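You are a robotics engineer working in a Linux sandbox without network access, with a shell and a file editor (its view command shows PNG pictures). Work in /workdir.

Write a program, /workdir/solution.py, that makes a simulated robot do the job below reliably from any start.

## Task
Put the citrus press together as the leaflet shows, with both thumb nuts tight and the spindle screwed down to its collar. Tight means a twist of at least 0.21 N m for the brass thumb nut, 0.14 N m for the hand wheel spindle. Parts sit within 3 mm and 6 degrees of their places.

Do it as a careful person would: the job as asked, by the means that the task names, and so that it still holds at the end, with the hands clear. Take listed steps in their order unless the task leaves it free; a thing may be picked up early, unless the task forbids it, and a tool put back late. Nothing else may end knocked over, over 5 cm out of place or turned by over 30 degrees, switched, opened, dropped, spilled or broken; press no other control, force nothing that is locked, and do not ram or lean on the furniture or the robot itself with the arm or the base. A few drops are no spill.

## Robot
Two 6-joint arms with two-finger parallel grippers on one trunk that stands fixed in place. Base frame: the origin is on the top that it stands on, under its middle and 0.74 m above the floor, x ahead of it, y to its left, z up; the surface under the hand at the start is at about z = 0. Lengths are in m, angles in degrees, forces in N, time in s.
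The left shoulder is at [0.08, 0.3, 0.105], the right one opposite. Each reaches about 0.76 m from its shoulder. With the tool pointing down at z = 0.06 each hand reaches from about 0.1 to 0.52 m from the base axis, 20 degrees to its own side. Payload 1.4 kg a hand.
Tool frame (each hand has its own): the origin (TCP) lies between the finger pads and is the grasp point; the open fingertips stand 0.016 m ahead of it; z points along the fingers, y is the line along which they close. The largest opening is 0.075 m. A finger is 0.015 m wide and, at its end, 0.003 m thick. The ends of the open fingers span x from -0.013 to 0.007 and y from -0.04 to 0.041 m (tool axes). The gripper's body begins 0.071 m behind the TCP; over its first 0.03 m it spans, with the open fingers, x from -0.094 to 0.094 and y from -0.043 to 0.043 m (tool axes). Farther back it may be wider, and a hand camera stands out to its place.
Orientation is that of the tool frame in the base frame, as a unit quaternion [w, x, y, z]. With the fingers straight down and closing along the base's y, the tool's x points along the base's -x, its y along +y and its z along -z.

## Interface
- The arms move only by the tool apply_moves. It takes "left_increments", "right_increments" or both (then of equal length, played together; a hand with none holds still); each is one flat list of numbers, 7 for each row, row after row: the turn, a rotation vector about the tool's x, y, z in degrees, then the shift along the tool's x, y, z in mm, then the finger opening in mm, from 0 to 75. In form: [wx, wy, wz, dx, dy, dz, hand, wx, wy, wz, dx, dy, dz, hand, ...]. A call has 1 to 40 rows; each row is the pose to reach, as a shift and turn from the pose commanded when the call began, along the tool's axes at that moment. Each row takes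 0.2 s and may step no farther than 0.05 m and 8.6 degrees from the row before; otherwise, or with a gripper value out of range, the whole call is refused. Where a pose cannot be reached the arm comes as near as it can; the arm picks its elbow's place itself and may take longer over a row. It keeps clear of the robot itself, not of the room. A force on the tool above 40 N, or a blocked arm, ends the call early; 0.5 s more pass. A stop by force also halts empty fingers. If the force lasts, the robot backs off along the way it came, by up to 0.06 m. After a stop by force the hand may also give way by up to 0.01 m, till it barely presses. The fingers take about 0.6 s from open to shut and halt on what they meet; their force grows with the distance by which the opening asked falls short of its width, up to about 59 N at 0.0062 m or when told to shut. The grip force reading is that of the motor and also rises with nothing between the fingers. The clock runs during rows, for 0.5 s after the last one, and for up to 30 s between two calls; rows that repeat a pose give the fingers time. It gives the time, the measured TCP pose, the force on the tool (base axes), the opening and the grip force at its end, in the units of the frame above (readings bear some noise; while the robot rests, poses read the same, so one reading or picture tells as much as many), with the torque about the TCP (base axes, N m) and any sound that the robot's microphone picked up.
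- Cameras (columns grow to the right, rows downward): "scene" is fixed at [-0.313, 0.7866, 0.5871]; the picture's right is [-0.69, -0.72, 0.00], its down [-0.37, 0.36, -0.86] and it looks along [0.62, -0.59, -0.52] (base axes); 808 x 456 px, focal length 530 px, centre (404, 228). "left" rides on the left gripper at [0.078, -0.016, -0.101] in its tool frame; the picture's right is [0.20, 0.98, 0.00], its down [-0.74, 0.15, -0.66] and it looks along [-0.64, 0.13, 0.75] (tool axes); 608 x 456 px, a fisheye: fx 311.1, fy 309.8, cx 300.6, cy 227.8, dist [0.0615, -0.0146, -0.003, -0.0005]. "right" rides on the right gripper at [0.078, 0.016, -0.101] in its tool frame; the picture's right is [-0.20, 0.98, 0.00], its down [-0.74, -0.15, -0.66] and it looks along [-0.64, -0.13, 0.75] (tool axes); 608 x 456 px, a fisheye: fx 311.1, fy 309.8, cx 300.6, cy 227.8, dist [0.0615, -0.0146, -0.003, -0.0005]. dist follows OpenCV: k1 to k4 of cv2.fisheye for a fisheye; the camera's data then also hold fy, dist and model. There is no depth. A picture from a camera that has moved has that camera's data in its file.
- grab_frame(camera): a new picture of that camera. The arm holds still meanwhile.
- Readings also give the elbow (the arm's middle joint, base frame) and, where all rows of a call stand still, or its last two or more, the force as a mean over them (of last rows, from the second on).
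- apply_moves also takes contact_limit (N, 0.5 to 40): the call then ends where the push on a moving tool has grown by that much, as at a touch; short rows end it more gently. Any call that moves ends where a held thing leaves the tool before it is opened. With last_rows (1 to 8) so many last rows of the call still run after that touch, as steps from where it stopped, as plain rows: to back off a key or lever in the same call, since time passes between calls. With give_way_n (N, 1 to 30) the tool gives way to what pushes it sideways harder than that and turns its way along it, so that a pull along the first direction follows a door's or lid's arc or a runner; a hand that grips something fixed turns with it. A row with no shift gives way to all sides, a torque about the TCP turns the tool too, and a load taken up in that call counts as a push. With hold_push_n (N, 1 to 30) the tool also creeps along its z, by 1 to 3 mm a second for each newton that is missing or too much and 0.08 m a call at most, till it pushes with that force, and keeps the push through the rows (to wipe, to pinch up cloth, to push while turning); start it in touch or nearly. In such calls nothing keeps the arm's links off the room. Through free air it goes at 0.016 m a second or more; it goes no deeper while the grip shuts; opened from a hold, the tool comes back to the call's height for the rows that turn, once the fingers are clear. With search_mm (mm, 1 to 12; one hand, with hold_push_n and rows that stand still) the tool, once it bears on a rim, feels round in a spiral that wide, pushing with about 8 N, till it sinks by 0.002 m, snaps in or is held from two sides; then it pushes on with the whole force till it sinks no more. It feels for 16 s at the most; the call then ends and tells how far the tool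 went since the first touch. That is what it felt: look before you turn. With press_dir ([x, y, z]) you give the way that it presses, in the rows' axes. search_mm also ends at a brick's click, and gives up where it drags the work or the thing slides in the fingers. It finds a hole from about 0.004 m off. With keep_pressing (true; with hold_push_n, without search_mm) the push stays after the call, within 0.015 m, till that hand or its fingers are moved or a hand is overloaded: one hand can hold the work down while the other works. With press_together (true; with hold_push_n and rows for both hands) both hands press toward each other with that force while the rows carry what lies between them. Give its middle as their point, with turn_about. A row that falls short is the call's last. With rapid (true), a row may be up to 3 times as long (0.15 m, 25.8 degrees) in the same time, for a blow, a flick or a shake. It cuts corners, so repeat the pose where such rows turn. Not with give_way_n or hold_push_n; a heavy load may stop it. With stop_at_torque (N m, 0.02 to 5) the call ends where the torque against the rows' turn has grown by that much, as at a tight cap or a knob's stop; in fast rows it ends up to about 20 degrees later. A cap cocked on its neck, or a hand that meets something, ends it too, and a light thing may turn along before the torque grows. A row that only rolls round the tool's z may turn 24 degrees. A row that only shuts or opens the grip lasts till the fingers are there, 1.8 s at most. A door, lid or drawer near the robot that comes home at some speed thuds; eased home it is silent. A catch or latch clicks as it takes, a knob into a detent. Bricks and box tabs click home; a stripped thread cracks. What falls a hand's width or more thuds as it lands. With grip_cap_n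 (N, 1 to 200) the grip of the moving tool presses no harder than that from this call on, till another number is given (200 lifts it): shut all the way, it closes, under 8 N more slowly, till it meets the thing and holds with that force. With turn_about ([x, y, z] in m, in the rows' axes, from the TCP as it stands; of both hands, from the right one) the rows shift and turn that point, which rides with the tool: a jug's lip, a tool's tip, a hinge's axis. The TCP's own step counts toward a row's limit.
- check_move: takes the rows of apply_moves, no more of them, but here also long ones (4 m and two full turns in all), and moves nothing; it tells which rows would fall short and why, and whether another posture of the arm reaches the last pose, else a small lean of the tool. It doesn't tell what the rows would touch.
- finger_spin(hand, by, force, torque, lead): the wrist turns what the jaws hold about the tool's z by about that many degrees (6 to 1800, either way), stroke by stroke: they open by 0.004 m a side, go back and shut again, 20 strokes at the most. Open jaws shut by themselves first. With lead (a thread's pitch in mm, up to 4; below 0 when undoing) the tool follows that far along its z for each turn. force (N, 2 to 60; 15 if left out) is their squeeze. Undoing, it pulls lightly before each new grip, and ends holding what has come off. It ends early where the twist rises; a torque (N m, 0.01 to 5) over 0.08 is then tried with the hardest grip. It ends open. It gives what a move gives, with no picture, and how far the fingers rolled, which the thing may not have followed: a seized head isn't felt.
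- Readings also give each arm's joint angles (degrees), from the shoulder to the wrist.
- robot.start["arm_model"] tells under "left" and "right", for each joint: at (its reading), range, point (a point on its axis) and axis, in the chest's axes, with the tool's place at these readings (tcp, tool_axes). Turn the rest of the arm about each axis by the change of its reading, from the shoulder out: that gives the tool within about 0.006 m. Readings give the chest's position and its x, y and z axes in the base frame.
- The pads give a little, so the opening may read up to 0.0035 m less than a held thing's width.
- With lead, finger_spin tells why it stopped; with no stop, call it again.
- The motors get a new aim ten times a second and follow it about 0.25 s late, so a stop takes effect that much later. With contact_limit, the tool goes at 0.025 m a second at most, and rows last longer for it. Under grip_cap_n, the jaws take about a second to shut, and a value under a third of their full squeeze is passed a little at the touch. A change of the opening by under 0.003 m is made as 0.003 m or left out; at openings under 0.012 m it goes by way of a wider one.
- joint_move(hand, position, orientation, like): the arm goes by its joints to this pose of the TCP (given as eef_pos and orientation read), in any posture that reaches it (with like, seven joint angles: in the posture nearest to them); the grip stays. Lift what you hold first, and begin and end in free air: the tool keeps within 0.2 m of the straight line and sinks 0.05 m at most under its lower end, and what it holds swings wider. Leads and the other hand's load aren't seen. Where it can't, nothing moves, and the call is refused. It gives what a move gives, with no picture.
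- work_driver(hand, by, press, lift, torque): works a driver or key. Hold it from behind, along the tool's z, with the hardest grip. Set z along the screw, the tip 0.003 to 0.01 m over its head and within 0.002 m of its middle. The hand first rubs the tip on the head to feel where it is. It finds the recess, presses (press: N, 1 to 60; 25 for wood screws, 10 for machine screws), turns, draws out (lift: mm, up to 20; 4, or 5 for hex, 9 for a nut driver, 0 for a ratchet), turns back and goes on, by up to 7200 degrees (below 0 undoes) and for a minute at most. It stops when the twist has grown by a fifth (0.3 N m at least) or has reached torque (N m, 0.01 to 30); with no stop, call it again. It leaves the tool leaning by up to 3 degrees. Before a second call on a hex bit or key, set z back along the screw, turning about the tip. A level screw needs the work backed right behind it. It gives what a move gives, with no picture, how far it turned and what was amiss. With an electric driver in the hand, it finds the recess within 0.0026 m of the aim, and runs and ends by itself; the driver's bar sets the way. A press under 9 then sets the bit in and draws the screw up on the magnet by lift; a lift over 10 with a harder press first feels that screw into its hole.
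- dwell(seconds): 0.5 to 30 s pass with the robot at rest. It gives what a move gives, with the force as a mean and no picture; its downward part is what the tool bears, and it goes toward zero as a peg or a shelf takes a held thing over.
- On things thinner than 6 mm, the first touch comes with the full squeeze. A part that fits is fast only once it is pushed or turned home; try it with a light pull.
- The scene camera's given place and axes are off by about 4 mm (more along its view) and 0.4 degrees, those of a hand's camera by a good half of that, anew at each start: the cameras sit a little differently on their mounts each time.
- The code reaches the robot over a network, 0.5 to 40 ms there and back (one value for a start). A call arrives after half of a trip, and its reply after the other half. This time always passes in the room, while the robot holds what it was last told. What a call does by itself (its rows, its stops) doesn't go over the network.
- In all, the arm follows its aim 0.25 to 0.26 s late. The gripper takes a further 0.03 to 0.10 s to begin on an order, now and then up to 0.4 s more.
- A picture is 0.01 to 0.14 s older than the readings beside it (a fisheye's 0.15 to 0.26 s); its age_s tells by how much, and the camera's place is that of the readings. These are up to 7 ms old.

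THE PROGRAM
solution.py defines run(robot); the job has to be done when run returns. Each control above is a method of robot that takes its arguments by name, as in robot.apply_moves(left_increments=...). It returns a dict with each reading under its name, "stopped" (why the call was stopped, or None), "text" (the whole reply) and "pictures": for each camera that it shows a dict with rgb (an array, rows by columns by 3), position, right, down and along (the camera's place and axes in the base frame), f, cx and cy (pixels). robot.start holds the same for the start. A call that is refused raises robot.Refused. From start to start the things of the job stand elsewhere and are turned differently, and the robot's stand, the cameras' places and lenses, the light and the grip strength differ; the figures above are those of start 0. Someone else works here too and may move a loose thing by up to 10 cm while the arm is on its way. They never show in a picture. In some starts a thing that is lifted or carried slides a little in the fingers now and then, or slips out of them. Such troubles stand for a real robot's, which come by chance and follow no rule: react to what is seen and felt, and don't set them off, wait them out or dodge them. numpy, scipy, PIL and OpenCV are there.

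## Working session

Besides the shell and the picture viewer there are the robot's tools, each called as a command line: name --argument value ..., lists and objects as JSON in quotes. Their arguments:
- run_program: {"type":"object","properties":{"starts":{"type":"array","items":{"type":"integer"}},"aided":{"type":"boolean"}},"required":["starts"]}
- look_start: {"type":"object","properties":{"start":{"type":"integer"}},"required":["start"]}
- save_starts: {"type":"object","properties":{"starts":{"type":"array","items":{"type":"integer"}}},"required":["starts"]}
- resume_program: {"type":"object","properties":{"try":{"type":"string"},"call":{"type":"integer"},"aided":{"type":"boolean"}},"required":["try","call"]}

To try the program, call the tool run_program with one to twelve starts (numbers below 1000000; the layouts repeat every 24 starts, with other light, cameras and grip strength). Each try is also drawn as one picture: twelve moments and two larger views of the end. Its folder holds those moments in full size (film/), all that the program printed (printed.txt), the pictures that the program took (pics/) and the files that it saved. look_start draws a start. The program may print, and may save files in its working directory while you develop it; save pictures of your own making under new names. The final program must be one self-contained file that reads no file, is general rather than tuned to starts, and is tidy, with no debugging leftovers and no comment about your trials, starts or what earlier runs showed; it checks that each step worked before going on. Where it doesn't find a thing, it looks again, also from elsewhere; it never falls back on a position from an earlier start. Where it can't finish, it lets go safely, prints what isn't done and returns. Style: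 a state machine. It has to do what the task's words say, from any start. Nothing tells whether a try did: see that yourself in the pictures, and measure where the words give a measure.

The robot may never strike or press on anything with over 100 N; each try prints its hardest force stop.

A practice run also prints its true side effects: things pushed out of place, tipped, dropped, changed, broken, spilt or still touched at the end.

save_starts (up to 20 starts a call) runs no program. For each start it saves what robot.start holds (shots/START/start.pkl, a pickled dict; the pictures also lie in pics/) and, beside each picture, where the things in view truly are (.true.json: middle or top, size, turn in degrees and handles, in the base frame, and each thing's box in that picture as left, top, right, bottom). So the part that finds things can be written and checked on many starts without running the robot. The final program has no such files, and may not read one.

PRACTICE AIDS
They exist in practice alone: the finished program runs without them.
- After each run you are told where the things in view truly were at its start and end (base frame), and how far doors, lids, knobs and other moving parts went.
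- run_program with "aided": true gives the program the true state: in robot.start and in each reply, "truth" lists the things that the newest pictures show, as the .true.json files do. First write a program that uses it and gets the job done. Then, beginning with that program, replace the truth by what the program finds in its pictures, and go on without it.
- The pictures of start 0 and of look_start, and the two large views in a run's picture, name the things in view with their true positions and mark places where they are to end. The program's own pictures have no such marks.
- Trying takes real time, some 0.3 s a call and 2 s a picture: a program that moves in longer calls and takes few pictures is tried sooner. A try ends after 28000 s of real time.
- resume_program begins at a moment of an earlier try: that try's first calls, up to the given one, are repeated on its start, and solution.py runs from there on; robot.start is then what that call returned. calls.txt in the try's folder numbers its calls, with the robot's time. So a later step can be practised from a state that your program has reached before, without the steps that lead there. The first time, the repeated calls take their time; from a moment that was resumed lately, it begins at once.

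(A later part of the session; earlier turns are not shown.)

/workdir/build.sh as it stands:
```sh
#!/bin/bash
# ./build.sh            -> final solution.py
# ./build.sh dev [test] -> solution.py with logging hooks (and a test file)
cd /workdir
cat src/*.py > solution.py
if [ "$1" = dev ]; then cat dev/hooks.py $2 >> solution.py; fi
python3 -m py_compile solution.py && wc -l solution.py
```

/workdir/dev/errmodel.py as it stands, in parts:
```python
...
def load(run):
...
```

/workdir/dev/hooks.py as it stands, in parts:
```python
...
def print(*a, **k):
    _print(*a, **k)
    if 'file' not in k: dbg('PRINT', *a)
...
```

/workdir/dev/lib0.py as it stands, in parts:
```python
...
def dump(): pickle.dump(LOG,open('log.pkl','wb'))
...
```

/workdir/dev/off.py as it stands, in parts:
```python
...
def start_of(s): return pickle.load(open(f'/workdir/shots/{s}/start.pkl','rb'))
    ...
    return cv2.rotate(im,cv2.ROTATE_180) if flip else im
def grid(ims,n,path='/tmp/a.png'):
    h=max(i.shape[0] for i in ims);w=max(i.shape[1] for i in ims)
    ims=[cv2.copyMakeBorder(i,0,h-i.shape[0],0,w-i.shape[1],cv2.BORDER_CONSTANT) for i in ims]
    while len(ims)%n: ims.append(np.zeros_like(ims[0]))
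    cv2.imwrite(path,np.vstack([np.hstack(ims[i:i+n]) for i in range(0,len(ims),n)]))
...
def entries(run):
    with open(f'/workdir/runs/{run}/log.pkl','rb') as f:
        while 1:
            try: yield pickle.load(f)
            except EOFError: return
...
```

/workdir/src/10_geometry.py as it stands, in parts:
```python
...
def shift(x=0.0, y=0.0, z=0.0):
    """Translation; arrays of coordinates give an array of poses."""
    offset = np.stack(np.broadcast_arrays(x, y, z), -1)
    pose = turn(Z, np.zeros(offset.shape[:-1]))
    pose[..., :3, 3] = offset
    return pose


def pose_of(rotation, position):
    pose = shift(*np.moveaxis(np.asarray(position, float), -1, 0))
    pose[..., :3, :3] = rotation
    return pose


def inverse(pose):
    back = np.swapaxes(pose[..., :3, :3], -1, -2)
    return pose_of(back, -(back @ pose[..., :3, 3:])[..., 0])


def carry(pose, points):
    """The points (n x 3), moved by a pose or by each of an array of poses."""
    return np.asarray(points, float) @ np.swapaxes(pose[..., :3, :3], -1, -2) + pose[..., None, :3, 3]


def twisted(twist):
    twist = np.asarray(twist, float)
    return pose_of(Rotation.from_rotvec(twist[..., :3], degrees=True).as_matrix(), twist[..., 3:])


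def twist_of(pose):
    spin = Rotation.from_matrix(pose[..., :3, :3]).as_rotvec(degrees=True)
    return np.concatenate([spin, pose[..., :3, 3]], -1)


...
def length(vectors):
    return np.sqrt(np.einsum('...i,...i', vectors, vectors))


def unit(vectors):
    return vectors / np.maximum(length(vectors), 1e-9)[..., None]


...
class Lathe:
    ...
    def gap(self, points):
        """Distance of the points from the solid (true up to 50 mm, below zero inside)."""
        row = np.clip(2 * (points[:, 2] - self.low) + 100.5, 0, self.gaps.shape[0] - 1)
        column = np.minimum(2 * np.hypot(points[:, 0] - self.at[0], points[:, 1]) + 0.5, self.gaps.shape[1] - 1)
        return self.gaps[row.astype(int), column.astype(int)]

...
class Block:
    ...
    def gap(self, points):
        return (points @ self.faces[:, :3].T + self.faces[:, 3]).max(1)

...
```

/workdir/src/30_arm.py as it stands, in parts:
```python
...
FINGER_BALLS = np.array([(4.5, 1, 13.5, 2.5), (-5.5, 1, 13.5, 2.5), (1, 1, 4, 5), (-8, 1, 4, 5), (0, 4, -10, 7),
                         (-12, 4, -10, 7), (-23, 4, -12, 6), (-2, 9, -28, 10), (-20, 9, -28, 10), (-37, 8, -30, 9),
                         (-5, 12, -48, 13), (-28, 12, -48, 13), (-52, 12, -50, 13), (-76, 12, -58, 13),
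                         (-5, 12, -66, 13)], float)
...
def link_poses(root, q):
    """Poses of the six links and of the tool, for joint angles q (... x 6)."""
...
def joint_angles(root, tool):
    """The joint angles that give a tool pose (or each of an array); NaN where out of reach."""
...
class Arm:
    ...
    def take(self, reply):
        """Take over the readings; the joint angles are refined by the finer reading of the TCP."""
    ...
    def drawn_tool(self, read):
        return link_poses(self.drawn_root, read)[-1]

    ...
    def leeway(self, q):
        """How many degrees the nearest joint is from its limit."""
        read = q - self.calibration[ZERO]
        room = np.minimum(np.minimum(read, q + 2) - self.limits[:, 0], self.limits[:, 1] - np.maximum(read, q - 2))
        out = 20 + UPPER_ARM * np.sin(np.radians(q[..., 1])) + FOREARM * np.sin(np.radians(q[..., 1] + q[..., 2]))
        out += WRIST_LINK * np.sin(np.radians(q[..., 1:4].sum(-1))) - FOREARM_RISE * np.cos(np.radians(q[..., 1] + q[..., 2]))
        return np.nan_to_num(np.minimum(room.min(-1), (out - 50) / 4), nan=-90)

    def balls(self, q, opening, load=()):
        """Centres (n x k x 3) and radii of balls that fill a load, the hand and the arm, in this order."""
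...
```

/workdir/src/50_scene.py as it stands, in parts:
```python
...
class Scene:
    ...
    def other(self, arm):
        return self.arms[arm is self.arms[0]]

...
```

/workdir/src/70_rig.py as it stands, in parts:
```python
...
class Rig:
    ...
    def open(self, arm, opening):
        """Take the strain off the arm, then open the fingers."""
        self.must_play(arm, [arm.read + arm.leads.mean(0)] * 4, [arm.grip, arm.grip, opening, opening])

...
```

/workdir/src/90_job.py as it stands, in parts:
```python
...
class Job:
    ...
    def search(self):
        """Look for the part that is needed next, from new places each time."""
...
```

```bash
cd /workdir; cat > dev/cuts.py <<'E'
exec(open('/workdir/dev/off.py').read())
for run in sys.argv[1:]:
  n=0;sc=None
  for e in entries(run):
    if e[0]=='start': st=e[1];sc=Scene(st)
    if e[0]=='call' and e[2]=='apply_moves':
        a=sc.arms['right_increments' in e[3]];r=e[4];before=a.read.copy();aim=a.aim.copy();a.take(r)
        rows=np.reshape(e[3][a.name+'_increments'],(-1,7));want=joint_angles(a.drawn_root,a.drawn_tool(aim)@twisted(rows[:,:6]))
        k=[k for k in r if 'out of reach' in k];cut=k or r['stopped']
        a.aim=a.read.copy() if cut else want[-1]
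        if k or cut and 'torque grew' not in cut:
            n+=1
            if n<3:
                print(run[4:],e[1],a.name,len(rows),str(r[k[0]] if k else cut)[:420]);print('    from',before.round(1),'got',a.read.round(1),'want',want[-1].round(1),'tcp',a.drawn_tool(a.read)[:3,3].round())
E
python3 dev/cuts.py 015_start{0,1,3,4,5,9}
```

```text
start0 98 left 10 row 8 (row 8: the arm would meet the robot's body; short by 0.004 m and 0.0 degrees)
    from [ 61.5 -42.6 140.   63.8 -23.4  53.2] got [ 62.4 -41.  154.9  48.4 -23.4  54.3] want [ 62.  -41.  155.5  47.2 -23.3  54.3] tcp [156. 412.  23.]
start0 104 left 10 row 5 (row 5: the arm would meet the robot's body; short by 0.008 m and 0.0 degrees)
    from [ 69.3 -44.6 142.1  64.2 -30.3  60.8] got [ 70.  -43.8 153.8  52.8 -30.7  61.9] want [ 70.1 -43.4 157.2  48.5 -31.   61.5] tcp [156. 412.  36.]
start1 76 left 10 row 6 (row 6: the arm would meet the robot's body; short by 0.006 m and 0.0 degrees)
    from [-89.5 -31.7 136.9  75.1  19.2  89.2] got [-90.  -28.6 149.2  59.7  19.5  88.4] want [-89.8 -27.4 151.3  56.4  19.3  88.4] tcp [157. 167.  48.]
start1 659 right 15 stopped in row 11 (right hand): the held thing left the tool; the commanded pose is now the measured one
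    from [ 34.8  43.2  39.   36.4  37.8 -18.2] got [ 50.1  34.2  54.8  24.5 -25.6  11.5] want [ 51.6  38.2  49.8  31.3 -32.3  15.7] tcp [497. 122. 257.]
start3 337 right 25 row 20 (row 20: the arm would meet the other arm; short by 0.0 m and 6.0 degrees)
    from [ 38.1  18.6  56.6  81.9  38.5 -53.4] got [ 59.3  10.5  68.1  68.8 -31.5  44. ] want [ 60.9  18.   58.5  81.1 -36.4  58.2] tcp [314.   8. 259.]
start3 353 right 12 stopped in row 12 (right hand): the arm was blocked; the commanded pose is now the measured one
    from [ 39.9  20.3  52.8  88.1  40.1 -53. ] got [ 68.6 -10.5 114.7  12.7  36.1 -37.2] want [ 68.6  -4.8 120.8  33.2  32.3 -36.7] tcp [137. 108. 230.]
start4 644 left 10 row 5 (row 5: the arm would meet the robot's body; short by 0.013 m and 0.0 degrees)
    from [-49.5 -46.6 143.5  68.7 -43.3  72.7] got [-49.7 -47.2 154.2  58.2 -43.9  72. ] want [-49.4 -45.9 159.9  52.  -43.7  73.4] tcp [ 74. 152.  51.]
start4 650 left 9 row 4 (row 4: the arm would meet the robot's body; short by 0.017 m and 1.0 degrees)
    from [-50.  -46.1 144.2  68.3 -43.6  73. ] got [-49.9 -46.7 153.7  59.  -43.6  73. ] want [-49.6 -46.  159.6  52.2 -43.6  73.2] tcp [ 74. 153.  52.]
start5 190 left 13 row 2 (row 2: the arm would meet the robot's body; short by 0.006 m and 0.0 degrees)
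    from [-83.  -32.6 150.5  37.  -18.   31.8] got [-82.7 -33.6 149.   39.7 -18.1  32. ] want [-82.2 -35.  135.3  54.6 -18.4  32.6] tcp [ 55. 110.  41.]
start5 192 left 12 row 1 (row 1: the arm would meet the robot's body; short by 0.011 m and 1.0 degrees)
    from [-82.7 -33.6 149.   39.7 -18.1  32. ] got [-82.7 -33.6 149.   39.7 -18.1  32. ] want [-82.  -35.4 135.6  54.7 -18.4  32.7] tcp [ 55. 110.  41.]
start9 140 left 18 row 13 (row 13: the arm would meet the other arm; short by 0.013 m and 1.0 degrees)
    from [-40.7  -2.2  88.1  64.7  30.3 -31.1] got [-41.1  -5.2 112.6  42.6  30.2 -30.9] want [-40.8  -5.3 115.4  39.1  30.  -31.1] tcp [351. 132. 135.]
start9 163 left 18 row 12 (row 12: the arm would meet the other arm; short by 0.007 m and 1.0 degrees)
    from [-41.1  -2.4  88.4  64.3  30.6 -31. ] got [-41.2  -5.  111.4  43.9  30.7 -31.3] want [-41.1  -3.8 114.5  40.1  31.6 -31.6] tcp [351. 132. 139.]
```

```bash
cd /workdir; cat > dev/cuts2.py <<'E'
exec(open('/workdir/dev/off.py').read())
def label(i,arm):
    f=2*len(FINGER_BALLS);h=len(arm.hand_balls)
    if i<f: return 'finger%d'%(i%15)
    i-=f
    if i<h: return ['palm']*6+['motor']*3+['stalk']*3+['cam'] and (['palm']*6+['motor']*3+['stalk']*3+['cam'])[i]+str(i)
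    i-=h
    return (['wrist']*3+['fore']*6+['upper']*4)[i]+str(i)
for run in sys.argv[1:]:
  n=0;sc=None;seen=[]
  for e in entries(run):
    if e[0]=='start': st=e[1];sc=Scene(st)
    if e[0]=='call' and e[2]=='apply_moves':
        a=sc.arms['right_increments' in e[3]];r=e[4];o=sc.other(a)
        for x in sc.arms: x.take(r);x.calibration*=0
        k=[k for k in r if 'out of reach' in k]
        if k and not any(np.abs(a.read-s).max()<3 for s in seen):
            seen.append(a.read);c,rad=a.balls(a.read,a.opening);c=c[0];out=[]
            if 'other' in r[k[0]]:
                oc,orad=o.balls(o.read,o.opening);g=length(c[:,None]-oc[0])-rad[:,None]-orad;i,j=np.unravel_index(g.argmin(),g.shape);out.append(('other',round(g.min()),label(i,a),label(j,a)))
            else:
                for nm,(sh,p) in zip(('footL','footR','mast'),sc.fixtures):
                    g=(sh.gap(carry(inverse(p),c))-rad)[:-4];out.append((nm,round(g.min()),label(g.argmin(),a),c[g.argmin()].round().astype(int).tolist())) if g.min()<45 and sh.gap(carry(inverse(p),c))[g.argmin()]<49 else 0
                g=length(c[:-10,None]-c[-4:])-rad[:-10,None]-rad[-4:];i,j=np.unravel_index(g.argmin(),g.shape);out.append(('upper',round(g.min()),label(i,a),int(j)))
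                g=length(c[:-4,:2])-rad[:-4];out.append(('axis',round(g.min()),label(g.argmin(),a),c[g.argmin()].round().astype(int).tolist()))
                g=length((c[:-4]-a.foot[:3,3])[:,:2])-rad[:-4];g[c[:-4,2]>200]=999;out.append(('footaxis',round(g.min()),label(g.argmin(),a),int(c[g.argmin(),2])))
            print(run[4:],e[1],a.read.round(),out)
E
python3 dev/cuts2.py 015_start{0,1,3,4,5,9}
```

```text
start0 98 [ 62. -41. 155.  48. -23.  54.] [('upper', 54, 'cam12', 3), ('axis', 110, 'fore8', [-11, 164, 304]), ('footaxis', 66, 'cam12', 76)]
start0 104 [ 70. -44. 154.  53. -31.  62.] [('upper', 57, 'palm0', 3), ('axis', 92, 'fore8', [4, 147, 296]), ('footaxis', 69, 'cam12', 76)]
start0 128 [ 78. -45. 152.  58. -38.  69.] [('upper', 50, 'palm0', 3), ('axis', 85, 'fore8', [25, 138, 293]), ('footaxis', 68, 'cam12', 77)]
start1 76 [-90. -29. 149.  60.  20.  88.] [('upper', 59, 'palm2', 3), ('axis', 80, 'wrist0', [60, 100, 189]), ('footaxis', 76, 'finger13', 76)]
start3 337 [ 59.  11.  68.  69. -31.  44.] [('other', 1, 'finger12', 'finger1')]
start4 644 [-50. -47. 154.  58. -44.  72.] [('upper', 48, 'palm0', 3), ('axis', 142, 'finger13', [89, 127, 147]), ('footaxis', 65, 'cam12', 65)]
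start4 657 [-110.  -56.  157.   50.   28.  -44.] [('upper', 52, 'stalk10', 3), ('axis', 115, 'finger13', [48, 119, 138]), ('footaxis', 66, 'motor7', 183)]
start4 683 [-105.  -47.  154.   50.   24.  -49.] [('upper', 61, 'palm1', 3), ('axis', 102, 'wrist0', [16, 138, 229]), ('footaxis', 83, 'motor7', 185)]
start4 689 [-114.  -51.  155.   53.   33.  -56.] [('upper', 54, 'palm1', 3), ('axis', 115, 'finger13', [51, 118, 141]), ('footaxis', 71, 'motor7', 186)]
start5 190 [-83. -34. 149.  40. -18.  32.] [('upper', 43, 'cam12', 3), ('axis', 78, 'finger13', [68, 61, 129]), ('footaxis', 62, 'cam12', 90)]
start9 140 [-41.  -5. 113.  43.  30. -31.] [('other', -5, 'wrist0', 'finger1')]
start9 165 [-41.  -5. 108.  47.  31. -31.] [('other', 8, 'wrist0', 'finger6')]
```

```bash
cd /workdir; cat > dev/x3.py <<'E'
def run(robot):
    sc=Scene(robot.start);out=[];rng=np.random.default_rng(int(robot.start['left_eef_pos'][0]*1e4))
    for a in sc.arms: a.calibration*=0
    for k in range(260):
        a=sc.arms[k%2];mast=k%6>3
        while 1:
            q=rng.uniform((-130,-65,100 if mast else 125,0,-75,-115),(130,30,170,86,75,115),(400,6))
            T=a.drawn_tool(q);c,r=a.balls(q,75)
            g=length((c[:,:43]-(np.zeros(3) if mast else a.foot[:3,3]))[...,:2])-r[:43]+1000*(c[:,:43,2]>230)
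            out_=unit((T[:,:3,3]-(np.zeros(3) if mast else a.foot[:3,3]))*[1,1,0])
            T0=pose_of(np.eye(3),85*out_+[0,0,10])@T;q0=joint_angles(a.drawn_root,T0)
            ok=(g.min(1)>25)&(g.min(1)<50)&(T[:,2,3]>10)&(T[:,2,3]<170)&(T[:,2,2]<-.3)&(a.leeway(q0)>2)&((q0[:,0]*a.side)<125)
            if ok.any(): i=ok.argmax();break
        P=T0[i]@twisted(np.linspace(0,1,30)[:,None]*twist_of(inverse(T0[i])@T[i]))
        pre=a.drawn_tool(np.linspace(a.read,q0[i],10)[1:-1]);P=np.concatenate([pre,P])
        rows=twist_of(inverse(a.drawn_tool(a.read))@P);op=float(rng.choice([20,45,75]))
        try: rep=robot.check_move(**{a.name+'_increments':np.c_[rows,np.full(len(rows),op)].round(3).ravel().tolist()})
        except robot.Refused as e: rep={'text':'REFUSED '+str(e)}
        out.append((a.name,op,P,rep['text']))
    pickle.dump((robot.start['chest position'],out),open('probe.pkl','wb'));print(out[0][3][:500])
E
./build.sh dev dev/x3.py
```

```text
2302 solution.py
```

run_program --starts '[0,2]' --aided true

```text
start 0: the program ran to its end; ended at 10 s after 260 calls; force stops 0; side effects: none; picture: runs/016_start0/film.png
truly, at the start (base frame, m): press base middle [0.307, 0.029, 0.121], turned -95.0 degrees; steel juice cup middle [0.166, 0.151, 0.025], turned 4.0 degrees; yellow pulp sieve middle [0.282, 0.266, 0.013], turned -61.0 degrees; funnel cradle middle [0.167, 0.446, 0.006], turned -10.0 degrees; press funnel middle [0.138, -0.082, 0.022], turned -130.0 degrees; orange reamer cone middle [0.458, 0.072, 0.021], turned -145.0 degrees; press dome middle [0.346, -0.336, 0.029], turned 41.0 degrees; green yoke middle [0.417, 0.273, 0.007], turned -109.0 degrees; long black sleeve middle [0.419, -0.08, 0.055], turned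 -89.0 degrees; long black sleeve middle [0.42, -0.132, 0.055], turned -89.0 degrees; hand wheel spindle middle [0.22, -0.296, 0.016], turned -31.0 degrees; brass thumb nut middle [0.125, 0.09, 0.008], turned 0.0 degrees; brass thumb nut middle [0.589, 0.008, 0.008], turned 73.0 degrees; beech peg board middle [0.42, -0.142, 0.025], turned -89.0 degrees; leaflet middle [0.585, 0.399, 0.133], turned -93.0 degrees
truly, at the end (base frame, m): press base middle [0.307, 0.029, 0.121], turned -95.0 degrees; steel juice cup middle [0.166, 0.151, 0.025], turned 4.0 degrees; yellow pulp sieve middle [0.282, 0.266, 0.013], turned -61.0 degrees; funnel cradle middle [0.167, 0.446, 0.006], turned -10.0 degrees; press funnel middle [0.138, -0.082, 0.022], turned -130.0 degrees; orange reamer cone middle [0.458, 0.072, 0.021], turned -145.0 degrees; press dome middle [0.346, -0.336, 0.029], turned 41.0 degrees; green yoke middle [0.417, 0.273, 0.007], turned -109.0 degrees; long black sleeve middle [0.419, -0.08, 0.055], turned -89.0 degrees; long black sleeve middle [0.42, -0.132, 0.055], turned -89.0 degrees; hand wheel spindle middle [0.22, -0.296, 0.016], turned -31.0 degrees; brass thumb nut middle [0.125, 0.09, 0.008], turned 0.0 degrees; brass thumb nut middle [0.589, 0.008, 0.008], turned 73.0 degrees; beech peg board middle [0.42, -0.142, 0.025], turned -89.0 degrees; leaflet middle [0.585, 0.399, 0.133], turned -93.0 degrees
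every row is in reach

start 2: the program ran to its end; ended at 7 s after 260 calls; force stops 0; side effects: none; picture: runs/016_start2/film.png
truly, at the start (base frame, m): press base middle [0.246, 0.007, 0.121], turned -180.0 degrees; steel juice cup middle [0.187, 0.243, 0.025], turned -99.0 degrees; yellow pulp sieve middle [0.201, 0.368, 0.013], turned 15.0 degrees; funnel cradle middle [0.32, 0.323, 0.006], turned -88.0 degrees; press funnel middle [0.292, -0.126, 0.022], turned -63.0 degrees; orange reamer cone middle [0.014, -0.126, 0.021], turned 92.0 degrees; press dome middle [0.247, -0.274, 0.029], turned 121.0 degrees; green yoke middle [0.426, 0.382, 0.007], turned 97.0 degrees; long black sleeve middle [0.404, -0.034, 0.055], turned -95.0 degrees; long black sleeve middle [0.4, -0.086, 0.055], turned -95.0 degrees; hand wheel spindle middle [0.463, 0.098, 0.016], turned 85.0 degrees; brass thumb nut middle [0.269, 0.105, 0.008], turned -91.0 degrees; brass thumb nut middle [0.498, 0.0, 0.008], turned 57.0 degrees; leaflet middle [0.569, 0.351, 0.133], turned -91.0 degrees; beech peg board middle [0.399, -0.096, 0.025], turned -95.0 degrees
truly, at the end (base frame, m): press base middle [0.246, 0.007, 0.121], turned -180.0 degrees; steel juice cup middle [0.187, 0.243, 0.025], turned -99.0 degrees; yellow pulp sieve middle [0.201, 0.368, 0.013], turned 15.0 degrees; funnel cradle middle [0.32, 0.323, 0.006], turned -88.0 degrees; press funnel middle [0.292, -0.126, 0.022], turned -63.0 degrees; orange reamer cone middle [0.014, -0.126, 0.021], turned 92.0 degrees; press dome middle [0.247, -0.274, 0.029], turned 121.0 degrees; green yoke middle [0.426, 0.382, 0.007], turned 97.0 degrees; long black sleeve middle [0.404, -0.034,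 0.055], turned -95.0 degrees; long black sleeve middle [0.4, -0.086, 0.055], turned -95.0 degrees; hand wheel spindle middle [0.463, 0.098, 0.016], turned 85.0 degrees; brass thumb nut middle [0.269, 0.105, 0.008], turned -91.0 degrees; brass thumb nut middle [0.498, 0.0, 0.008], turned 57.0 degrees; leaflet middle [0.569, 0.351, 0.133], turned -91.0 degrees; beech peg board middle [0.399, -0.096, 0.025], turned -95.0 degrees
every row is in reach
```

```bash
cd /workdir; cat > dev/probe.py <<'E'
exec(open('/workdir/dev/off.py').read())
import re,collections
D=[];sc=Scene(start_of(0))
for a in sc.arms: a.calibration*=0
for r in ('016_start0','016_start2'):
    ch,o=pickle.load(open(f'runs/{r}/probe.pkl','rb'));D+=[(k%6>3,)+x for k,x in enumerate(o)]
print(collections.Counter((d[0],re.sub(r'[-\d.]+','#',d[4])[:90]) for d in D).most_common(12))
print([d[4] for d in D if 'body' in d[4]][:2])
E
python3 dev/probe.py
```

```text
[((False, 'every row is in reach'), 79), ((True, 'every row is in reach'), 67), ((True, 'left hand would fall short: row #, #, #, #, #, #, #, #, #, #, #, #, #, #, #, #, #, #, #, #'), 46), ((False, 'left hand would fall short: row #, #, #, #, #, #, #, #, #, #, #, #, #, #, #, #, #, #, #, #'), 46), ((True, 'right hand would fall short: row #, #, #, #, #, #, #, #, #, #, #, #, #, #, #, #, #, #, #, '), 37), ((False, 'right hand would fall short: row #, #, #, #, #, #, #, #, #, #, #, #, #, #, #, #, #, #, #, '), 34), ((False, 'right hand would fall short: row #, #, #, #, #, #, #, # (row #: the arm would meet the rob'), 14), ((False, 'left hand would fall short: row #, #, #, #, #, #, #, #, #, # (row #: the arm would meet th'), 12), ((False, "left hand would fall short: row #, #, #, #, # (row #: the arm would meet the robot's body;"), 10), ((False, "right hand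 would fall short: row #, #, # (row #: the arm would meet the robot's body; shor"), 8), ((False, "left hand would fall short: row #, #, #, #, #, #, # (row #: the arm would meet the robot's"), 8), ((False, "right hand would fall short: row #, # (row #: the arm would meet the robot's body; short b"), 7)]
["right hand would fall short: row 38 (row 38: the arm would meet the robot's body; short by 0.006 m and 0.0 degrees; no clear posture reaches the last pose from here; it does with the tool turned by [-14.0, -3.0, -3.0] degrees about the base axes)", "left hand would fall short: row 34, 35, 36, 37, 38 (row 34: the arm would meet the robot's body; short by 0.005 m and 0.0 degrees; no clear posture reaches the last pose from here; it does with the tool turned by [13.0, 8.0, 2.0] degrees about the base axes)"]
```

```bash
cd /workdir; cat >> dev/probe.py <<'E'
B=[];F=[]
for mast,name,op,P,t in D:
    a=sc.arms[name=='right'];q=joint_angles(a.drawn_root,P)
    m=re.search(r'\(row (\d+): ([^;]*); short by ([\d.]+) m and ([\d.]+)',t)
    if not m: F.append((a,op,q[-1],mast));continue
    n=int(m.group(1))
    if 'body' in m.group(2) and n>9: B.append((a,op,q[n-1],mast));F.append((a,op,q[n-2],mast))
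print(len(B),len(F),sum(b[3] for b in B))
lab=open('dev/cuts2.py').read();exec(lab[lab.index('def label'):lab.index('for run')])
def feats(a,op,q):
    c,r=a.balls(q,op);c=c[0][:-4];r=r[:-4]
    gf=np.hypot(np.maximum(length((c-a.foot[:3,3])[:,:2]),0),np.maximum(c[:,2]-150,0))-r
    gm=np.hypot(length(c[:,:2]),np.maximum(c[:,2]-150,0))-r
    u,ur=a.balls(q,op);gu=(length(c[:-6,None]-u[0][-4:])-r[:-6,None]-ur[-4:]).min()
    return gf.min(),label(gf.argmin(),a),c[gf.argmin(),2],gm.min(),label(gm.argmin(),a),c[gm.argmin(),2],gu,q[2]
for mast in (False,True):
    print('mast',mast);X=[feats(*b[:3]) for b in B if b[3]==mast];Y=[feats(*b[:3]) for b in F if b[3]==mast];k=3*mast
    for l in sorted({x[k+1] for x in X+Y}):
        x=sorted(round(x[k]) for x in X if x[k+1]==l);y=sorted(round(x[k]) for x in Y if x[k+1]==l)
        print(l,'fail',x[:1],x[len(x)//2:][:1],x[-4:],len(x),'free',y[:3],len(y))
pickle.dump(([(b[0].side,)+b[1:] for b in B],[(b[0].side,)+b[1:] for b in F]),open('/tmp/probe.pkl','wb'))
E
python3 dev/probe.py | tail -n +3
```

```text
233 379 17
mast False
cam12 fail [37] [55] [90, 97, 101, 106] 102 free [28, 28, 32] 138
finger0 fail [49] [63] [55, 63, 93, 106] 5 free [51, 58, 66] 6
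finger1 fail [68] [68] [68] 1 free [71] 1
finger10 fail [61] [65] [61, 64, 65, 74] 4 free [45, 54, 64] 8
finger11 fail [61] [77] [61, 77, 90] 3 free [64, 80, 93] 3
finger12 fail [43] [76] [76, 78, 109, 121] 7 free [46, 63, 65] 6
finger13 fail [60] [82] [82, 88, 96, 99] 8 free [56, 68, 69] 9
finger14 fail [38] [70] [79, 80, 97, 104] 16 free [41, 47, 53] 19
finger6 fail [48] [48] [48] 1 free [51] 1
finger7 fail [71] [74] [71, 74] 2 free [74, 77] 2
fore3 fail [49] [59] [63, 66, 92, 96] 9 free [50, 51, 58] 13
motor7 fail [54] [81] [54, 81, 89] 3 free [58, 92] 2
motor8 fail [41] [65] [47, 65, 92, 100] 6 free [43, 45, 47] 16
palm0 fail [48] [66] [67, 68, 74, 113] 10 free [50, 57, 58] 13
palm1 fail [42] [71] [84, 87, 97, 118] 9 free [45, 48, 49] 15
palm2 fail [63] [63] [63] 1 free [65] 1
palm3 fail [58] [80] [65, 80, 83, 110] 6 free [50, 60, 65] 8
palm4 fail [58] [82] [58, 67, 82, 121] 4 free [60, 63, 70] 5
palm5 fail [65] [76] [72, 76, 82, 86] 6 free [67, 75, 75] 6
stalk10 fail [33] [56] [33, 56] 2 free [33, 36, 38] 6
stalk11 fail [37] [44] [41, 44, 50, 59] 5 free [39, 43, 45] 10
wrist2 fail [35] [56] [49, 56, 56, 70] 6 free [31, 35, 42] 7
mast TrueTraceback (most recent call last):
  File "/workdir/dev/probe.py", line 25, in <module>
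    print('mast',mast);X=[feats(*b[:3]) for b in B if b[3]==mast];Y=[feats(*b[:3]) for b in F if b[3]==mast];k=3*mast
                          ~~~~~^^^^^^^^
  File "/workdir/dev/probe.py", line 19, in feats
    c,r=a.balls(q,op);c=c[0][:-4];r=r[:-4]
        ~~~~~~~^^^^^^
  File "/workdir/src/30_arm.py", line 191, in balls
    links = link_poses(self.root, np.atleast_2d(q))
  File "/workdir/src/30_arm.py", line 40, in link_poses
    offsets = (shift(), shift(20), shift(z=UPPER_ARM) @ turn(Y, -90), shift(FOREARM, 0, FOREARM_RISE),
                                                        ~~~~^^^^^^^^
  File "/workdir/src/10_geometry.py", line 10, in turn
    i, j = (axis + 1) % 3, (axis + 2) % 3
            ~~~~~^~~
TypeError: can only concatenate list (not "int") to list
```

```bash
cd /workdir; cat > dev/probe2.py <<'E'
exec(open('/workdir/dev/off.py').read())
import re
from scipy.optimize import least_squares
D=[];sc=Scene(start_of(0))
for a in sc.arms: a.calibration*=0
for r in ('016_start0','016_start2'):
    ch,o=pickle.load(open(f'runs/{r}/probe.pkl','rb'));D+=[(k%6>3,)+x for k,x in enumerate(o)]
B=[];F=[]
for mast,name,op,P,t in D:
    a=sc.arms[name=='right'];q=joint_angles(a.drawn_root,P)
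    m=re.search(r'\(row (\d+): ([^;]*); short by ([\d.]+) m and ([\d.]+)',t)
    if not m: F.append((a,op,q[-1],mast));continue
    n=int(m.group(1))
    if 'body' in m.group(2) and n>9: B.append((a,op,(q[n-1]+q[n-2])/2,mast))
import matplotlib;matplotlib.use('agg');import matplotlib.pyplot as plt
def feats(a,op,q,m):
    c,r=a.balls(q,op);c=c[0];L=link_poses(a.root,q)
    f=np.hypot(length((c-a.foot[:3,3])[:,:2]),np.maximum(c[:,2]-150,0))-r
    gm=np.hypot(length(c[:,:2]),np.maximum(c[:,2]-150,0))-r
    u=carry(L[1],[(0,0,z) for z in range(0,265,20)])
    gu=(length(c[:43,None]-u)-r[:43,None]).min()
    return f[:43].min(),gu,gm[:46].min(),q[2],m,q[3],q[1]
b=np.array([feats(*x) for x in B]);f=np.array([feats(*x) for x in F])
fig,ax=plt.subplots(1,3,figsize=(15,5))
for k,(i,j) in enumerate([(0,1),(0,3),(0,2)]):
    ax[k].scatter(b[:,i],b[:,j],c='r',s=8);ax[k].scatter(f[:,i],f[:,j],c='g',s=8);ax[k].set_xlabel('foot');ax[k].set_ylabel(['','upper','mast','q3'][j])
plt.tight_layout();plt.savefig('/tmp/a.png',dpi=80)
E
rm -f /tmp/a.png; python3 dev/probe2.py
```

```text
Traceback (most recent call last):
  File "/workdir/dev/probe2.py", line 15, in <module>
    import matplotlib;matplotlib.use('agg');import matplotlib.pyplot as plt
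    ^^^^^^^^^^^^^^^^^
ModuleNotFoundError: No module named 'matplotlib'
```

```bash
cd /workdir; sed -i '/^import matplotlib/,$d' dev/probe2.py; cat >> dev/probe2.py <<'E'
def pack(S):
    L=[link_poses(a.root,q) for a,op,q,m in S];side=np.array([s[0].side for s in S])
    return dict(T=np.array([l[-1] for l in L]),W=np.array([l[3] for l in L]),U=np.array([l[1] for l in L]),foot=np.array([s[0].foot[:3,3] for s in S]),op=np.array([s[1] for s in S]),side=side)
b,f=pack(B),pack(F)
def seg(p,a,c):
    d=c-a;t=np.clip(((p-a)*d).sum(-1)/(d*d).sum(-1),0,1);return length(p-a-t[...,None]*d)
def gaps(p,S):
    n=len(S['T']);one=np.ones(n);z=0*one;pts=[];rad=[]
    def add(x,y,zz,r): pts.append((S['T']@np.stack([x*one,y*one,zz*one,one],-1)[...,None])[:,:3,0]);rad.append(r)
    add(p[0],-S['side']*p[1],p[2],p[3])          # camera
    for s in (1,-1):
        add(p[4],s*p[5],p[6],p[7])               # rail
        add(p[8],s*(S['op']/2*p[30]+p[9]),p[10],p[11]) # finger root
        add(0,s*S['op']/2,10,p[12])              # tip
        add(p[26],s*(S['op']/2*p[30]+p[27]),p[28],p[29]) # finger root 2
    add(-44,0,p[13],p[14]);add(-44,0,p[15],p[16])
    pts.append(S['W'][:,:3,3]);rad.append(p[17])
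    P=np.stack(pts,1);rad=np.array(rad);up=np.array([0,0,1.])
    g0=seg(P,S['foot'][:,None]-50*up,S['foot'][:,None]+p[18]*up)-rad-p[19]
    U=S['U'];g1=seg(P,carry(U,[(p[24],0,p[20])]),carry(U,[(p[24],0,264)]))-rad-p[21];g1[:,-1]=999
    g2=seg(P,-50*up,p[22]*up)-rad-p[23]
    g3=seg(P,carry(U,[(0,p[25],0)]),carry(U,[(0,-p[25],0)]))-rad-p[31]
    return np.stack([g0,g1,g2,g3],1)
p0=np.array([78,16,-101,25,-44,30,-82,30,-50,12,-55,15,8,-120,35,-170,35,40,60,60,0,50,110,50,0,20,-5,12,-55,15,1,55.])
def res(p): return np.r_[gaps(p,b).min((1,2)),np.minimum(gaps(p,f).min((1,2)),0),(p-p0)*np.where(np.arange(32)==30,2,.08)]
best=None
for k in range(12):
    r=least_squares(res,p0+(k>0)*np.random.default_rng(k).normal(size=32)*8*(np.arange(32)!=30),loss='soft_l1',f_scale=3)
    if best is None or r.cost<best.cost: best=r
p=best.x;e=gaps(p,b).min((1,2));print(p.round(0),best.cost,np.percentile(e,[0,2,10,50,90,98,100]),np.sort(gaps(p,f).min((1,2)))[:5])
import collections
print(collections.Counter(tuple(map(int,np.unravel_index(g.argmin(),g.shape))) for g in gaps(p,b)).most_common())
E
python3 dev/probe2.py
```

```text
[  14.    9. -139.   26.   -8.   60. -121.   13.  -66.   49. -122.   12.  -13. -119.   32. -189.   17.   37.   23.   55.  -11.    3.  108.   58.   98.    0.  -26.   24.  -44.   11.    0.   13.] 2657.63907445289 [-17.38 -13.87  -9.24   1.     7.92  18.56  23.56] [-11.55 -10.05  -9.87  -7.17  -6.47]
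[((1, 0), 91), ((1, 9), 59), ((1, 10), 32), ((1, 1), 9), ((1, 6), 8), ((1, 5), 8), ((1, 2), 6), ((2, 2), 3), ((0, 2), 2), ((2, 10), 2), ((1, 8), 2), ((2, 3), 2), ((2, 6), 2), ((2, 4), 1), ((2, 11), 1), ((2, 1), 1), ((2, 0), 1), ((2, 9), 1), ((0, 1), 1), ((2, 8), 1)]
```

```bash
cd /workdir; sed -i '/^def pack/,$d' dev/probe2.py; cat > dev/probe3.py <<'E'
exec(open('/workdir/dev/probe2.py').read())
im=np.full((600,1500,3),255,np.uint8)
def feats(a,op,q,m):
    c,r=a.balls(q,op);c=c[0];L=link_poses(a.root,q)
    f=np.hypot(length((c-a.foot[:3,3])[:,:2]),np.maximum(c[:,2]-105,0))-r
    gm=np.hypot(length(c[:,:2]),np.maximum(c[:,2]-110,0))-r
    u=carry(L[1],[(0,0,z) for z in range(0,265,20)])
    gu=(length(c[:43,None]-u)-r[:43,None]).min()
    return f[:43].min(),gu,gm[:46].min(),(q[2]-100)*2,m,q[3],q[1]
b=np.array([feats(*x) for x in B]);f=np.array([feats(*x) for x in F])
for k,(i,j) in enumerate([(0,1),(0,3),(0,2)]):
    for v in range(0,160,20):
        cv2.line(im,(500*k+3*v,0),(500*k+3*v,600),(220,)*3);cv2.line(im,(500*k,590-3*v),(500*k+480,590-3*v),(220,)*3)
        cv2.putText(im,str(v),(500*k+3*v,598),0,.4,(0,0,0));cv2.putText(im,str(v),(500*k,590-3*v),0,.4,(0,0,0))
    for S,col in ((f,(0,160,0)),(b,(0,0,255))):
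        for x in S: cv2.circle(im,(int(500*k+3*min(x[i],160)),int(590-3*min(x[j],190))),3,col,-1)
cv2.imwrite('/tmp/a.png',im)
E
rm -f /tmp/a.png; python3 dev/probe3.py
```

```text
(no output)
```

View /tmp/a.png

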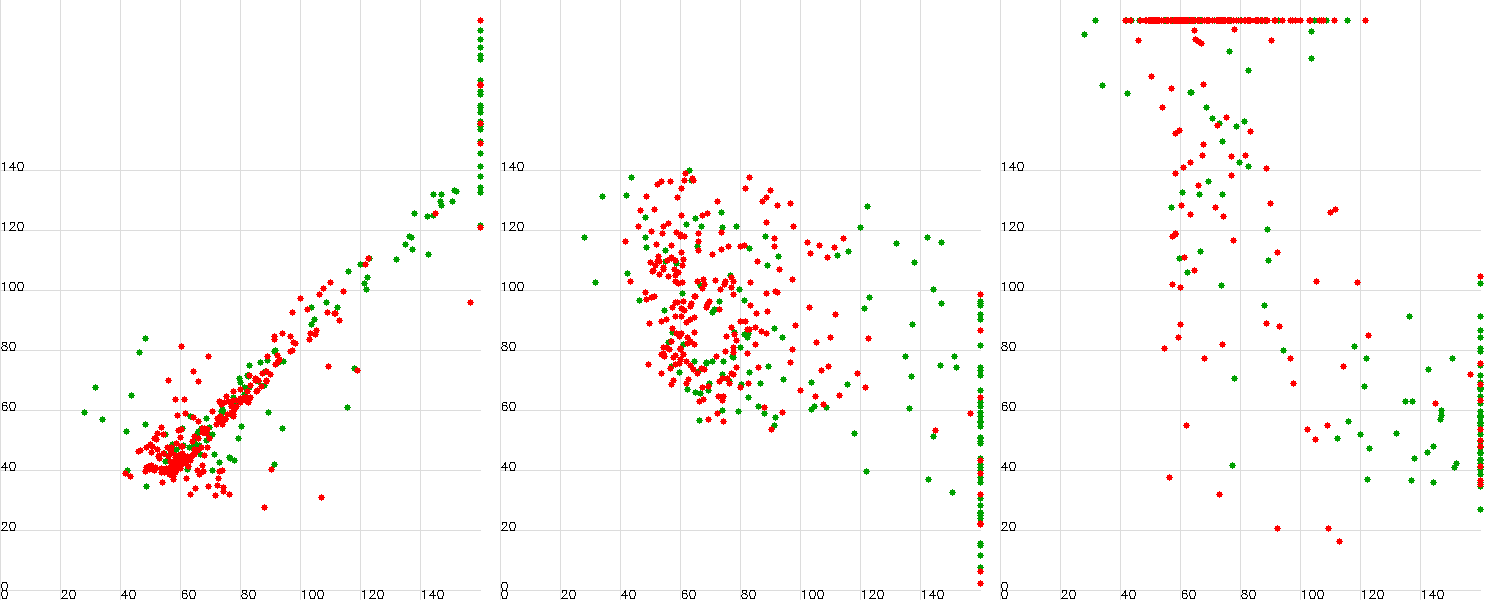

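```bash
cd /workdir; cat > dev/probe4.py <<'E'
exec(open('/workdir/dev/probe2.py').read())
def pack(S):
    L=[link_poses(a.root,q) for a,op,q,m in S];side=np.array([s[0].side for s in S])
    d={k:np.array([l[k] for l in L]) for k in (0,1,2,3,4,6)};d['root']=np.array([s[0].root for s in S]);d['mast']=np.array([shift() for s in S]);d['side']=side;return d
b,f=pack(B),pack(F)
g=lambda *a:np.stack(np.meshgrid(*a),-1).reshape(-1,3).astype(float)
hand={6:g(range(-110,111,15),range(-60,61,15),range(-220,21,15)),3:g(range(-15,100,15),[0],range(-15,80,15)),2:g(range(0,260,20),[0],[0,30,60])}
body={'root':g([0],[0],range(-105,60,15)),0:g([-20,20,40],[-30,0,30],[-40,-20,0,20]),1:g([-20,0,20],[0],range(0,200,25)),'mast':g([-30,0,30],[0],range(0,240,30))}
left=np.ones(len(B),bool)
for it in range(9):
    best=[]
    for hk,hp in hand.items():
        def pts(S):
            P=np.repeat(hp[None],len(S['side']),0);P[...,1]*=-S['side'][:,None];return (P@np.swapaxes(S[hk][:,:3,:3],1,2)+S[hk][:,None,:3,3]).astype(np.float32)
        Hb,Hf=pts(b),pts(f)
        for bk,bp in body.items():
            for p in bp:
                d=length(Hb-carry(b[bk],[p]).astype(np.float32));df=length(Hf-carry(f[bk],[p]).astype(np.float32))
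                R=np.minimum(np.partition(d,1,0)[1],df.min(0)+2);n=(d[left]<R+5).sum(0);i=n.argmax();best.append((n[i],hk,hp[i],bk,p,R[i],d[:,i]))
    n,hk,hp,bk,p,R,d=max(best,key=lambda x:x[0]);left&=d>R+5;print(n,hk,hp,bk,p,round(R),left.sum(),flush=True)
E
time python3 dev/probe4.py
```

```text
233 2 [0. 0. 0.] 0 [ 20. -30.   0.] 266 0
0 6 [-110.  -60. -220.] root [   0.    0. -105.] 151 0
0 6 [-110.  -60. -220.] root [   0.    0. -105.] 151 0
0 6 [-110.  -60. -220.] root [   0.    0. -105.] 151 0
0 6 [-110.  -60. -220.] root [   0.    0. -105.] 151 0
0 6 [-110.  -60. -220.] root [   0.    0. -105.] 151 0
0 6 [-110.  -60. -220.] root [   0.    0. -105.] 151 0
0 6 [-110.  -60. -220.] root [   0.    0. -105.] 151 0
0 6 [-110.  -60. -220.] root [   0.    0. -105.] 151 0
real	0m12.848s
user	0m12.274s
sys	0m0.640s
```

```bash
cd /workdir; sed -i 's|2:g(range(0,260,20),\[0\],\[0,30,60\])|2:g(range(200,260,20),[0],[0,30,60])|; s|n=(d\[left\]<R+5).sum(0);|n=(d[left]<R+5).sum(0)*(d.std(0)>12);|' dev/probe4.py; python3 dev/probe4.py
```

```text
73 2 [200.   0.   0.] 1 [ 20.   0. 175.] 109 160
31 6 [  70.   15. -115.] 1 [20.  0.  0.] 51 129
23 6 [ -35.   45. -205.] 1 [ 20.   0. 175.] 141 106
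18 6 [ -35.  -30. -205.] 1 [ 20.   0. 175.] 153 88
15 6 [  70.   15. -115.] 1 [20.  0. 50.] 51 73
7 6 [ -5. -60. -55.] 0 [ 20.   0. -20.] 56 66
7 6 [  85.   30. -115.] 1 [ 0.  0. 25.] 55 59
6 6 [-20.  30. -55.] 0 [40.  0.  0.] 64 53
6 6 [ -35.  -45. -130.] mast [-30.   0.  90.] 127 47
```

```bash
cd /workdir; sed -i 's|,2:g(range(200,260,20),\[0\],\[0,30,60\])}|}|; s|^body={|body={2:g(range(60,260,30),[0],[30,60]),|; s|(d.std(0)>12);|(d.std(0)>12)*(R<125);|; s|range(9)|range(12)|' dev/probe4.py; cat >> dev/probe4.py <<'E'
for i in np.flatnonzero(left)[:25]:
    a,op,q,m=B[i];c,r=a.balls(q,op);c=c[0];print(a.side,op,q.round(),a.drawn_tool(q)[:3,3].round(),'cam',c[42].round(),'wrist',c[45].round())
E
python3 dev/probe4.py
```

```text
49 6 [ -35.  -15. -205.] 2 [240.   0.  60.] 35 184
28 6 [  70.   15. -115.] 1 [20.  0.  0.] 51 156
25 6 [ -20.   15. -190.] 2 [240.   0.  60.] 43 131
22 6 [ -35.    0. -220.] 2 [240.   0.  60.] 21 109
19 6 [ -35.  -30. -190.] 2 [240.   0.  60.] 38 90
17 6 [ -65.    0. -205.] 2 [240.   0.  60.] 32 73
17 6 [ -50.   30. -190.] 2 [240.   0.  60.] 38 56
9 6 [ -50.  -30. -190.] 2 [240.   0.  60.] 38 47
9 6 [ -20.  -15. -190.] 2 [240.   0.  60.] 41 38
9 6 [ -65.   15. -190.] 2 [240.   0.  60.] 41 29
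7 6 [ -50.  -15. -205.] 2 [240.   0.  60.] 34 22
6 6 [ -50.   15. -205.] 2 [240.   0.  60.] 34 16
1 20.0 [ 27. -34. 163.  36. -59.  -7.] [212. 213.  55.] cam [ 89. 239. 112.] wrist [149. 345. 215.]
-1 75.0 [ 94.  30. 111.  -1. -66.  62.] [161. 159.  30.] cam [ 30. 149. -10.] wrist [ 33.  52. 180.]
1 45.0 [ 79. -34. 145.  63. -20. -37.] [160. 395.  69.] cam [172. 322. 186.] wrist [ 82. 419. 294.]
-1 45.0 [ 91.   9. 150.  14. -71. -25.] [ 220. -116.   46.] cam [ 126. -208.   91.] wrist [ 56. -94. 160.]
1 45.0 [ 52. -46. 160.  53. -25. -84.] [223. 329.  45.] cam [233. 292. 178.] wrist [108. 362. 246.]
1 45.0 [-103.   13.  101.   33.   59. -107.] [  81. -160.  163.] cam [ -55. -170.  180.] wrist [-11. -18. 320.]
-1 20.0 [101.  27. 103.  28. -64. -89.] [147. 131. 127.] cam [100.  58. 235.] wrist [-11.  59. 228.]
-1 20.0 [ 42. -60. 155.  32.  27.   9.] [ 146. -114.  106.] cam [  60. -222.  108.] wrist [  90. -273.  274.]
1 45.0 [-69. -43. 151.  62. -27. -83.] [ -6. 147.  77.] cam [-35. 152. 211.] wrist [ 93. 213. 277.]
-1 20.0 [   5.  -55.  152.   57.    8. -113.] [ 238. -300.   73.] cam [ 222. -401.  167.] wrist [ 115. -295.  286.]
1 45.0 [-98.  -7. 143.  27.  63.  81.] [194.  53. 122.] cam [144. 125. 228.] wrist [ 32. 101. 231.]
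1 45.0 [-90.  -0. 147.  32.  71.  -6.] [216. 136.  64.] cam [105. 217.  72.] wrist [ 60.  96. 198.]
1 45.0 [ 36. -34. 165.  22. -49. -15.] [247. 273.  31.] cam [124. 251.  87.] wrist [138. 357. 206.]
1 45.0 [-103.  -13.  149.   21.   71.   83.] [182.  64. 145.] cam [124. 149. 236.] wrist [ 22. 131. 227.]
-1 75.0 [ 36. -65. 162.  53.  58. -84.] [  93. -130.   69.] cam [ 161. -248.   46.] wrist [  86. -281.  244.]
-1 45.0 [-104.  -23.  152.   50.  -61.   68.] [ -95. -399.   51.] cam [  41. -417.   29.] wrist [  24. -441.  241.]
```

```bash
cd /workdir; cat > dev/probe5.py <<'E'
exec(open('/workdir/dev/probe2.py').read())
rows=[]
for mast,name,op,P,t in D:
    m=re.search(r'short: row ([\d, ]+) \(row (\d+): ([^;]*); short by ([\d.]+) m and ([\d.]+)',t)
    if m:
        l=eval('['+m.group(1)+']');rows.append((int(m.group(2)),l[0],len(l),l[-1],m.group(3),float(m.group(4)),float(m.group(5)),t))
import collections
print(collections.Counter(r[4] for r in rows))
R=[r for r in rows if r[0]>9 and 'body' in r[4]]
print(collections.Counter((r[5],r[6]) for r in R).most_common(12));print(sum(r[0]!=r[1] for r in R),sum(r[3]!=38 for r in R))
print([r[-1][:260] for r in R if r[0]!=r[1]][:2])
E
python3 dev/probe5.py
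```

```text
Counter({"the arm would meet the robot's body": 355, 'joint 6 at its end (1 is at the shoulder)': 9, 'the arm would meet the other arm': 6, 'joint 4 at its end (1 is at the shoulder)': 3, 'joint 4, 6 at its end (1 is at the shoulder)': 1})
[((0.004, 0.0), 91), ((0.005, 0.0), 76), ((0.003, 0.0), 37), ((0.006, 0.0), 29)]
0 1
[]
```

```bash
cd /workdir; sed -i 's|n=(d\[left\]<R+5).sum(0)\*(d.std(0)>12)\*(R<125);|n=(d[left]<R+5).sum(0)-2*((d[left]<R+15)\&(d[left]>R+5)).sum(0)/2;|; s|range(12)|range(8)|; s|range(-220,21,15)|range(-160,21,10)|; s|^body={2:g(range(60,260,30),\[0\],\[30,60\]),|body={|; /^for i in np.flatnonzero/,$d' dev/probe4.py; python3 dev/probe4.py
```

```text
11.0 6 [-80.  60. -90.] 1 [-20.   0.  50.] 90 221
8.0 6 [-65. -15. -20.] 0 [-20. -30.   0.] 125 213
8.0 6 [ 100.    0. -150.] 0 [20.  0. 20.] 26 201
8.0 6 [ 100.  -15. -120.] 1 [-20.   0.   0.] 39 189
7.0 6 [ 10. -45. -10.] root [  0.   0. -75.] 74 182
7.0 6 [ -80.  -60. -100.] root [ 0.  0. 15.] 68 175
7.0 6 [ -50.    0. -160.] root [ 0.  0. 15.] 91 168
8.0 6 [ -5.  60. -30.] 0 [-20.  30. -40.] 92 159
```

```bash
cd /workdir; cat > /tmp/q.py <<'E'
exec(open('/workdir/dev/off.py').read())
for run in sys.argv[1:]:
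  out={'left':[],'right':[]}
  for e in entries(run):
    if e[0]=='start': st=e[1];sc=Scene(st);print(st['left_eef_pos'],st['left_orientation'],st['right_eef_pos'],st['right_orientation'])
    if e[0]=='call' and e[2]=='apply_moves':
        a=sc.arms['right_increments' in e[3]];r=e[4];aim=a.aim.copy();a.take(r)
        rows=np.reshape(e[3][a.name+'_increments'],(-1,7));a.aim=joint_angles(a.drawn_root,a.drawn_tool(aim)@twisted(rows[-1,:6]))
        if r['stopped'] or e[1]>90: break
        out[a.name].append(a.aim-a.read)
  for k,v in out.items(): print(k,np.mean(v,0),np.std(v,0))
E
python3 /tmp/q.py 015_start0 015_start2 015_start7
```

```text
[0.3981, 0.2943, 0.1255] [-0.004, -0.001, 1.0, -0.006] [0.3964, -0.2949, 0.1283] [-0.012, 0.001, 1.0, 0.004]
left [-0.06  0.01  0.01 -0.19  0.   -0.03] [0.33 0.35 0.48 0.39 0.42 0.37]
right [-0.07 -0.1  -0.01  0.02  0.07  0.01] [0.41 0.4  0.4  0.4  0.53 0.37]
[0.3952, 0.295, 0.118] [-0.011, -0.002, 1.0, -0.005] [0.3973, -0.2948, 0.1229] [-0.012, 0.006, 1.0, 0.004]
left [-0.04  0.05 -0.02 -0.06  0.12 -0.07] [0.34 0.48 0.42 0.51 0.54 0.3 ]
right [-0.1   0.04 -0.19 -0.09  0.18 -0.11] [0.24 0.45 0.37 0.46 0.41 0.44]
[0.3976, 0.2947, 0.1148] [-0.005, -0.001, 1.0, -0.005] [0.3997, -0.2953, 0.1198] [-0.007, 0.002, 1.0, 0.004]
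left [-0.   -0.04  0.    0.03  0.    0.03] [0.32 0.38 0.38 0.36 0.34 0.35]
right [-0.17  0.03 -0.23  0.05  0.05  0.05] [0.41 0.5  0.56 0.51 0.4  0.49]
```

```bash
cd /workdir; cat > dev/probe3.py <<'E'
exec(open('/workdir/dev/probe2.py').read())
ims=[np.full((560,560,3),255,np.uint8) for _ in range(3)];k=1.4
for a,op,q,m in B:
    if m: continue
    c,r=a.balls(q,op);c=c[0];L=link_poses(a.root,q)
    for im,fr,ax in ((ims[0],L[0],(0,2)),(ims[1],L[0],(0,1)),(ims[2],L[1],(0,2))):
        p=carry(inverse(fr),c[:43]);d=length(p)-r[:43];i=d.argmin()
        col=(0,0,255) if i==42 else (255,0,0) if i<30 else (0,160,0) if i<39 else (255,0,255)
        v=p[i]*d[i]/length(p[i]);cv2.circle(im,(int(200+k*v[ax[0]]),int(280-k*v[ax[1]])),2,col,-1)
for im in ims:
    for R in (50,100): cv2.circle(im,(200,280),int(R*k),(150,)*3)
grid(ims,3)
E
rm -f /tmp/a.png; python3 dev/probe3.py
```

```text
(no output)
```

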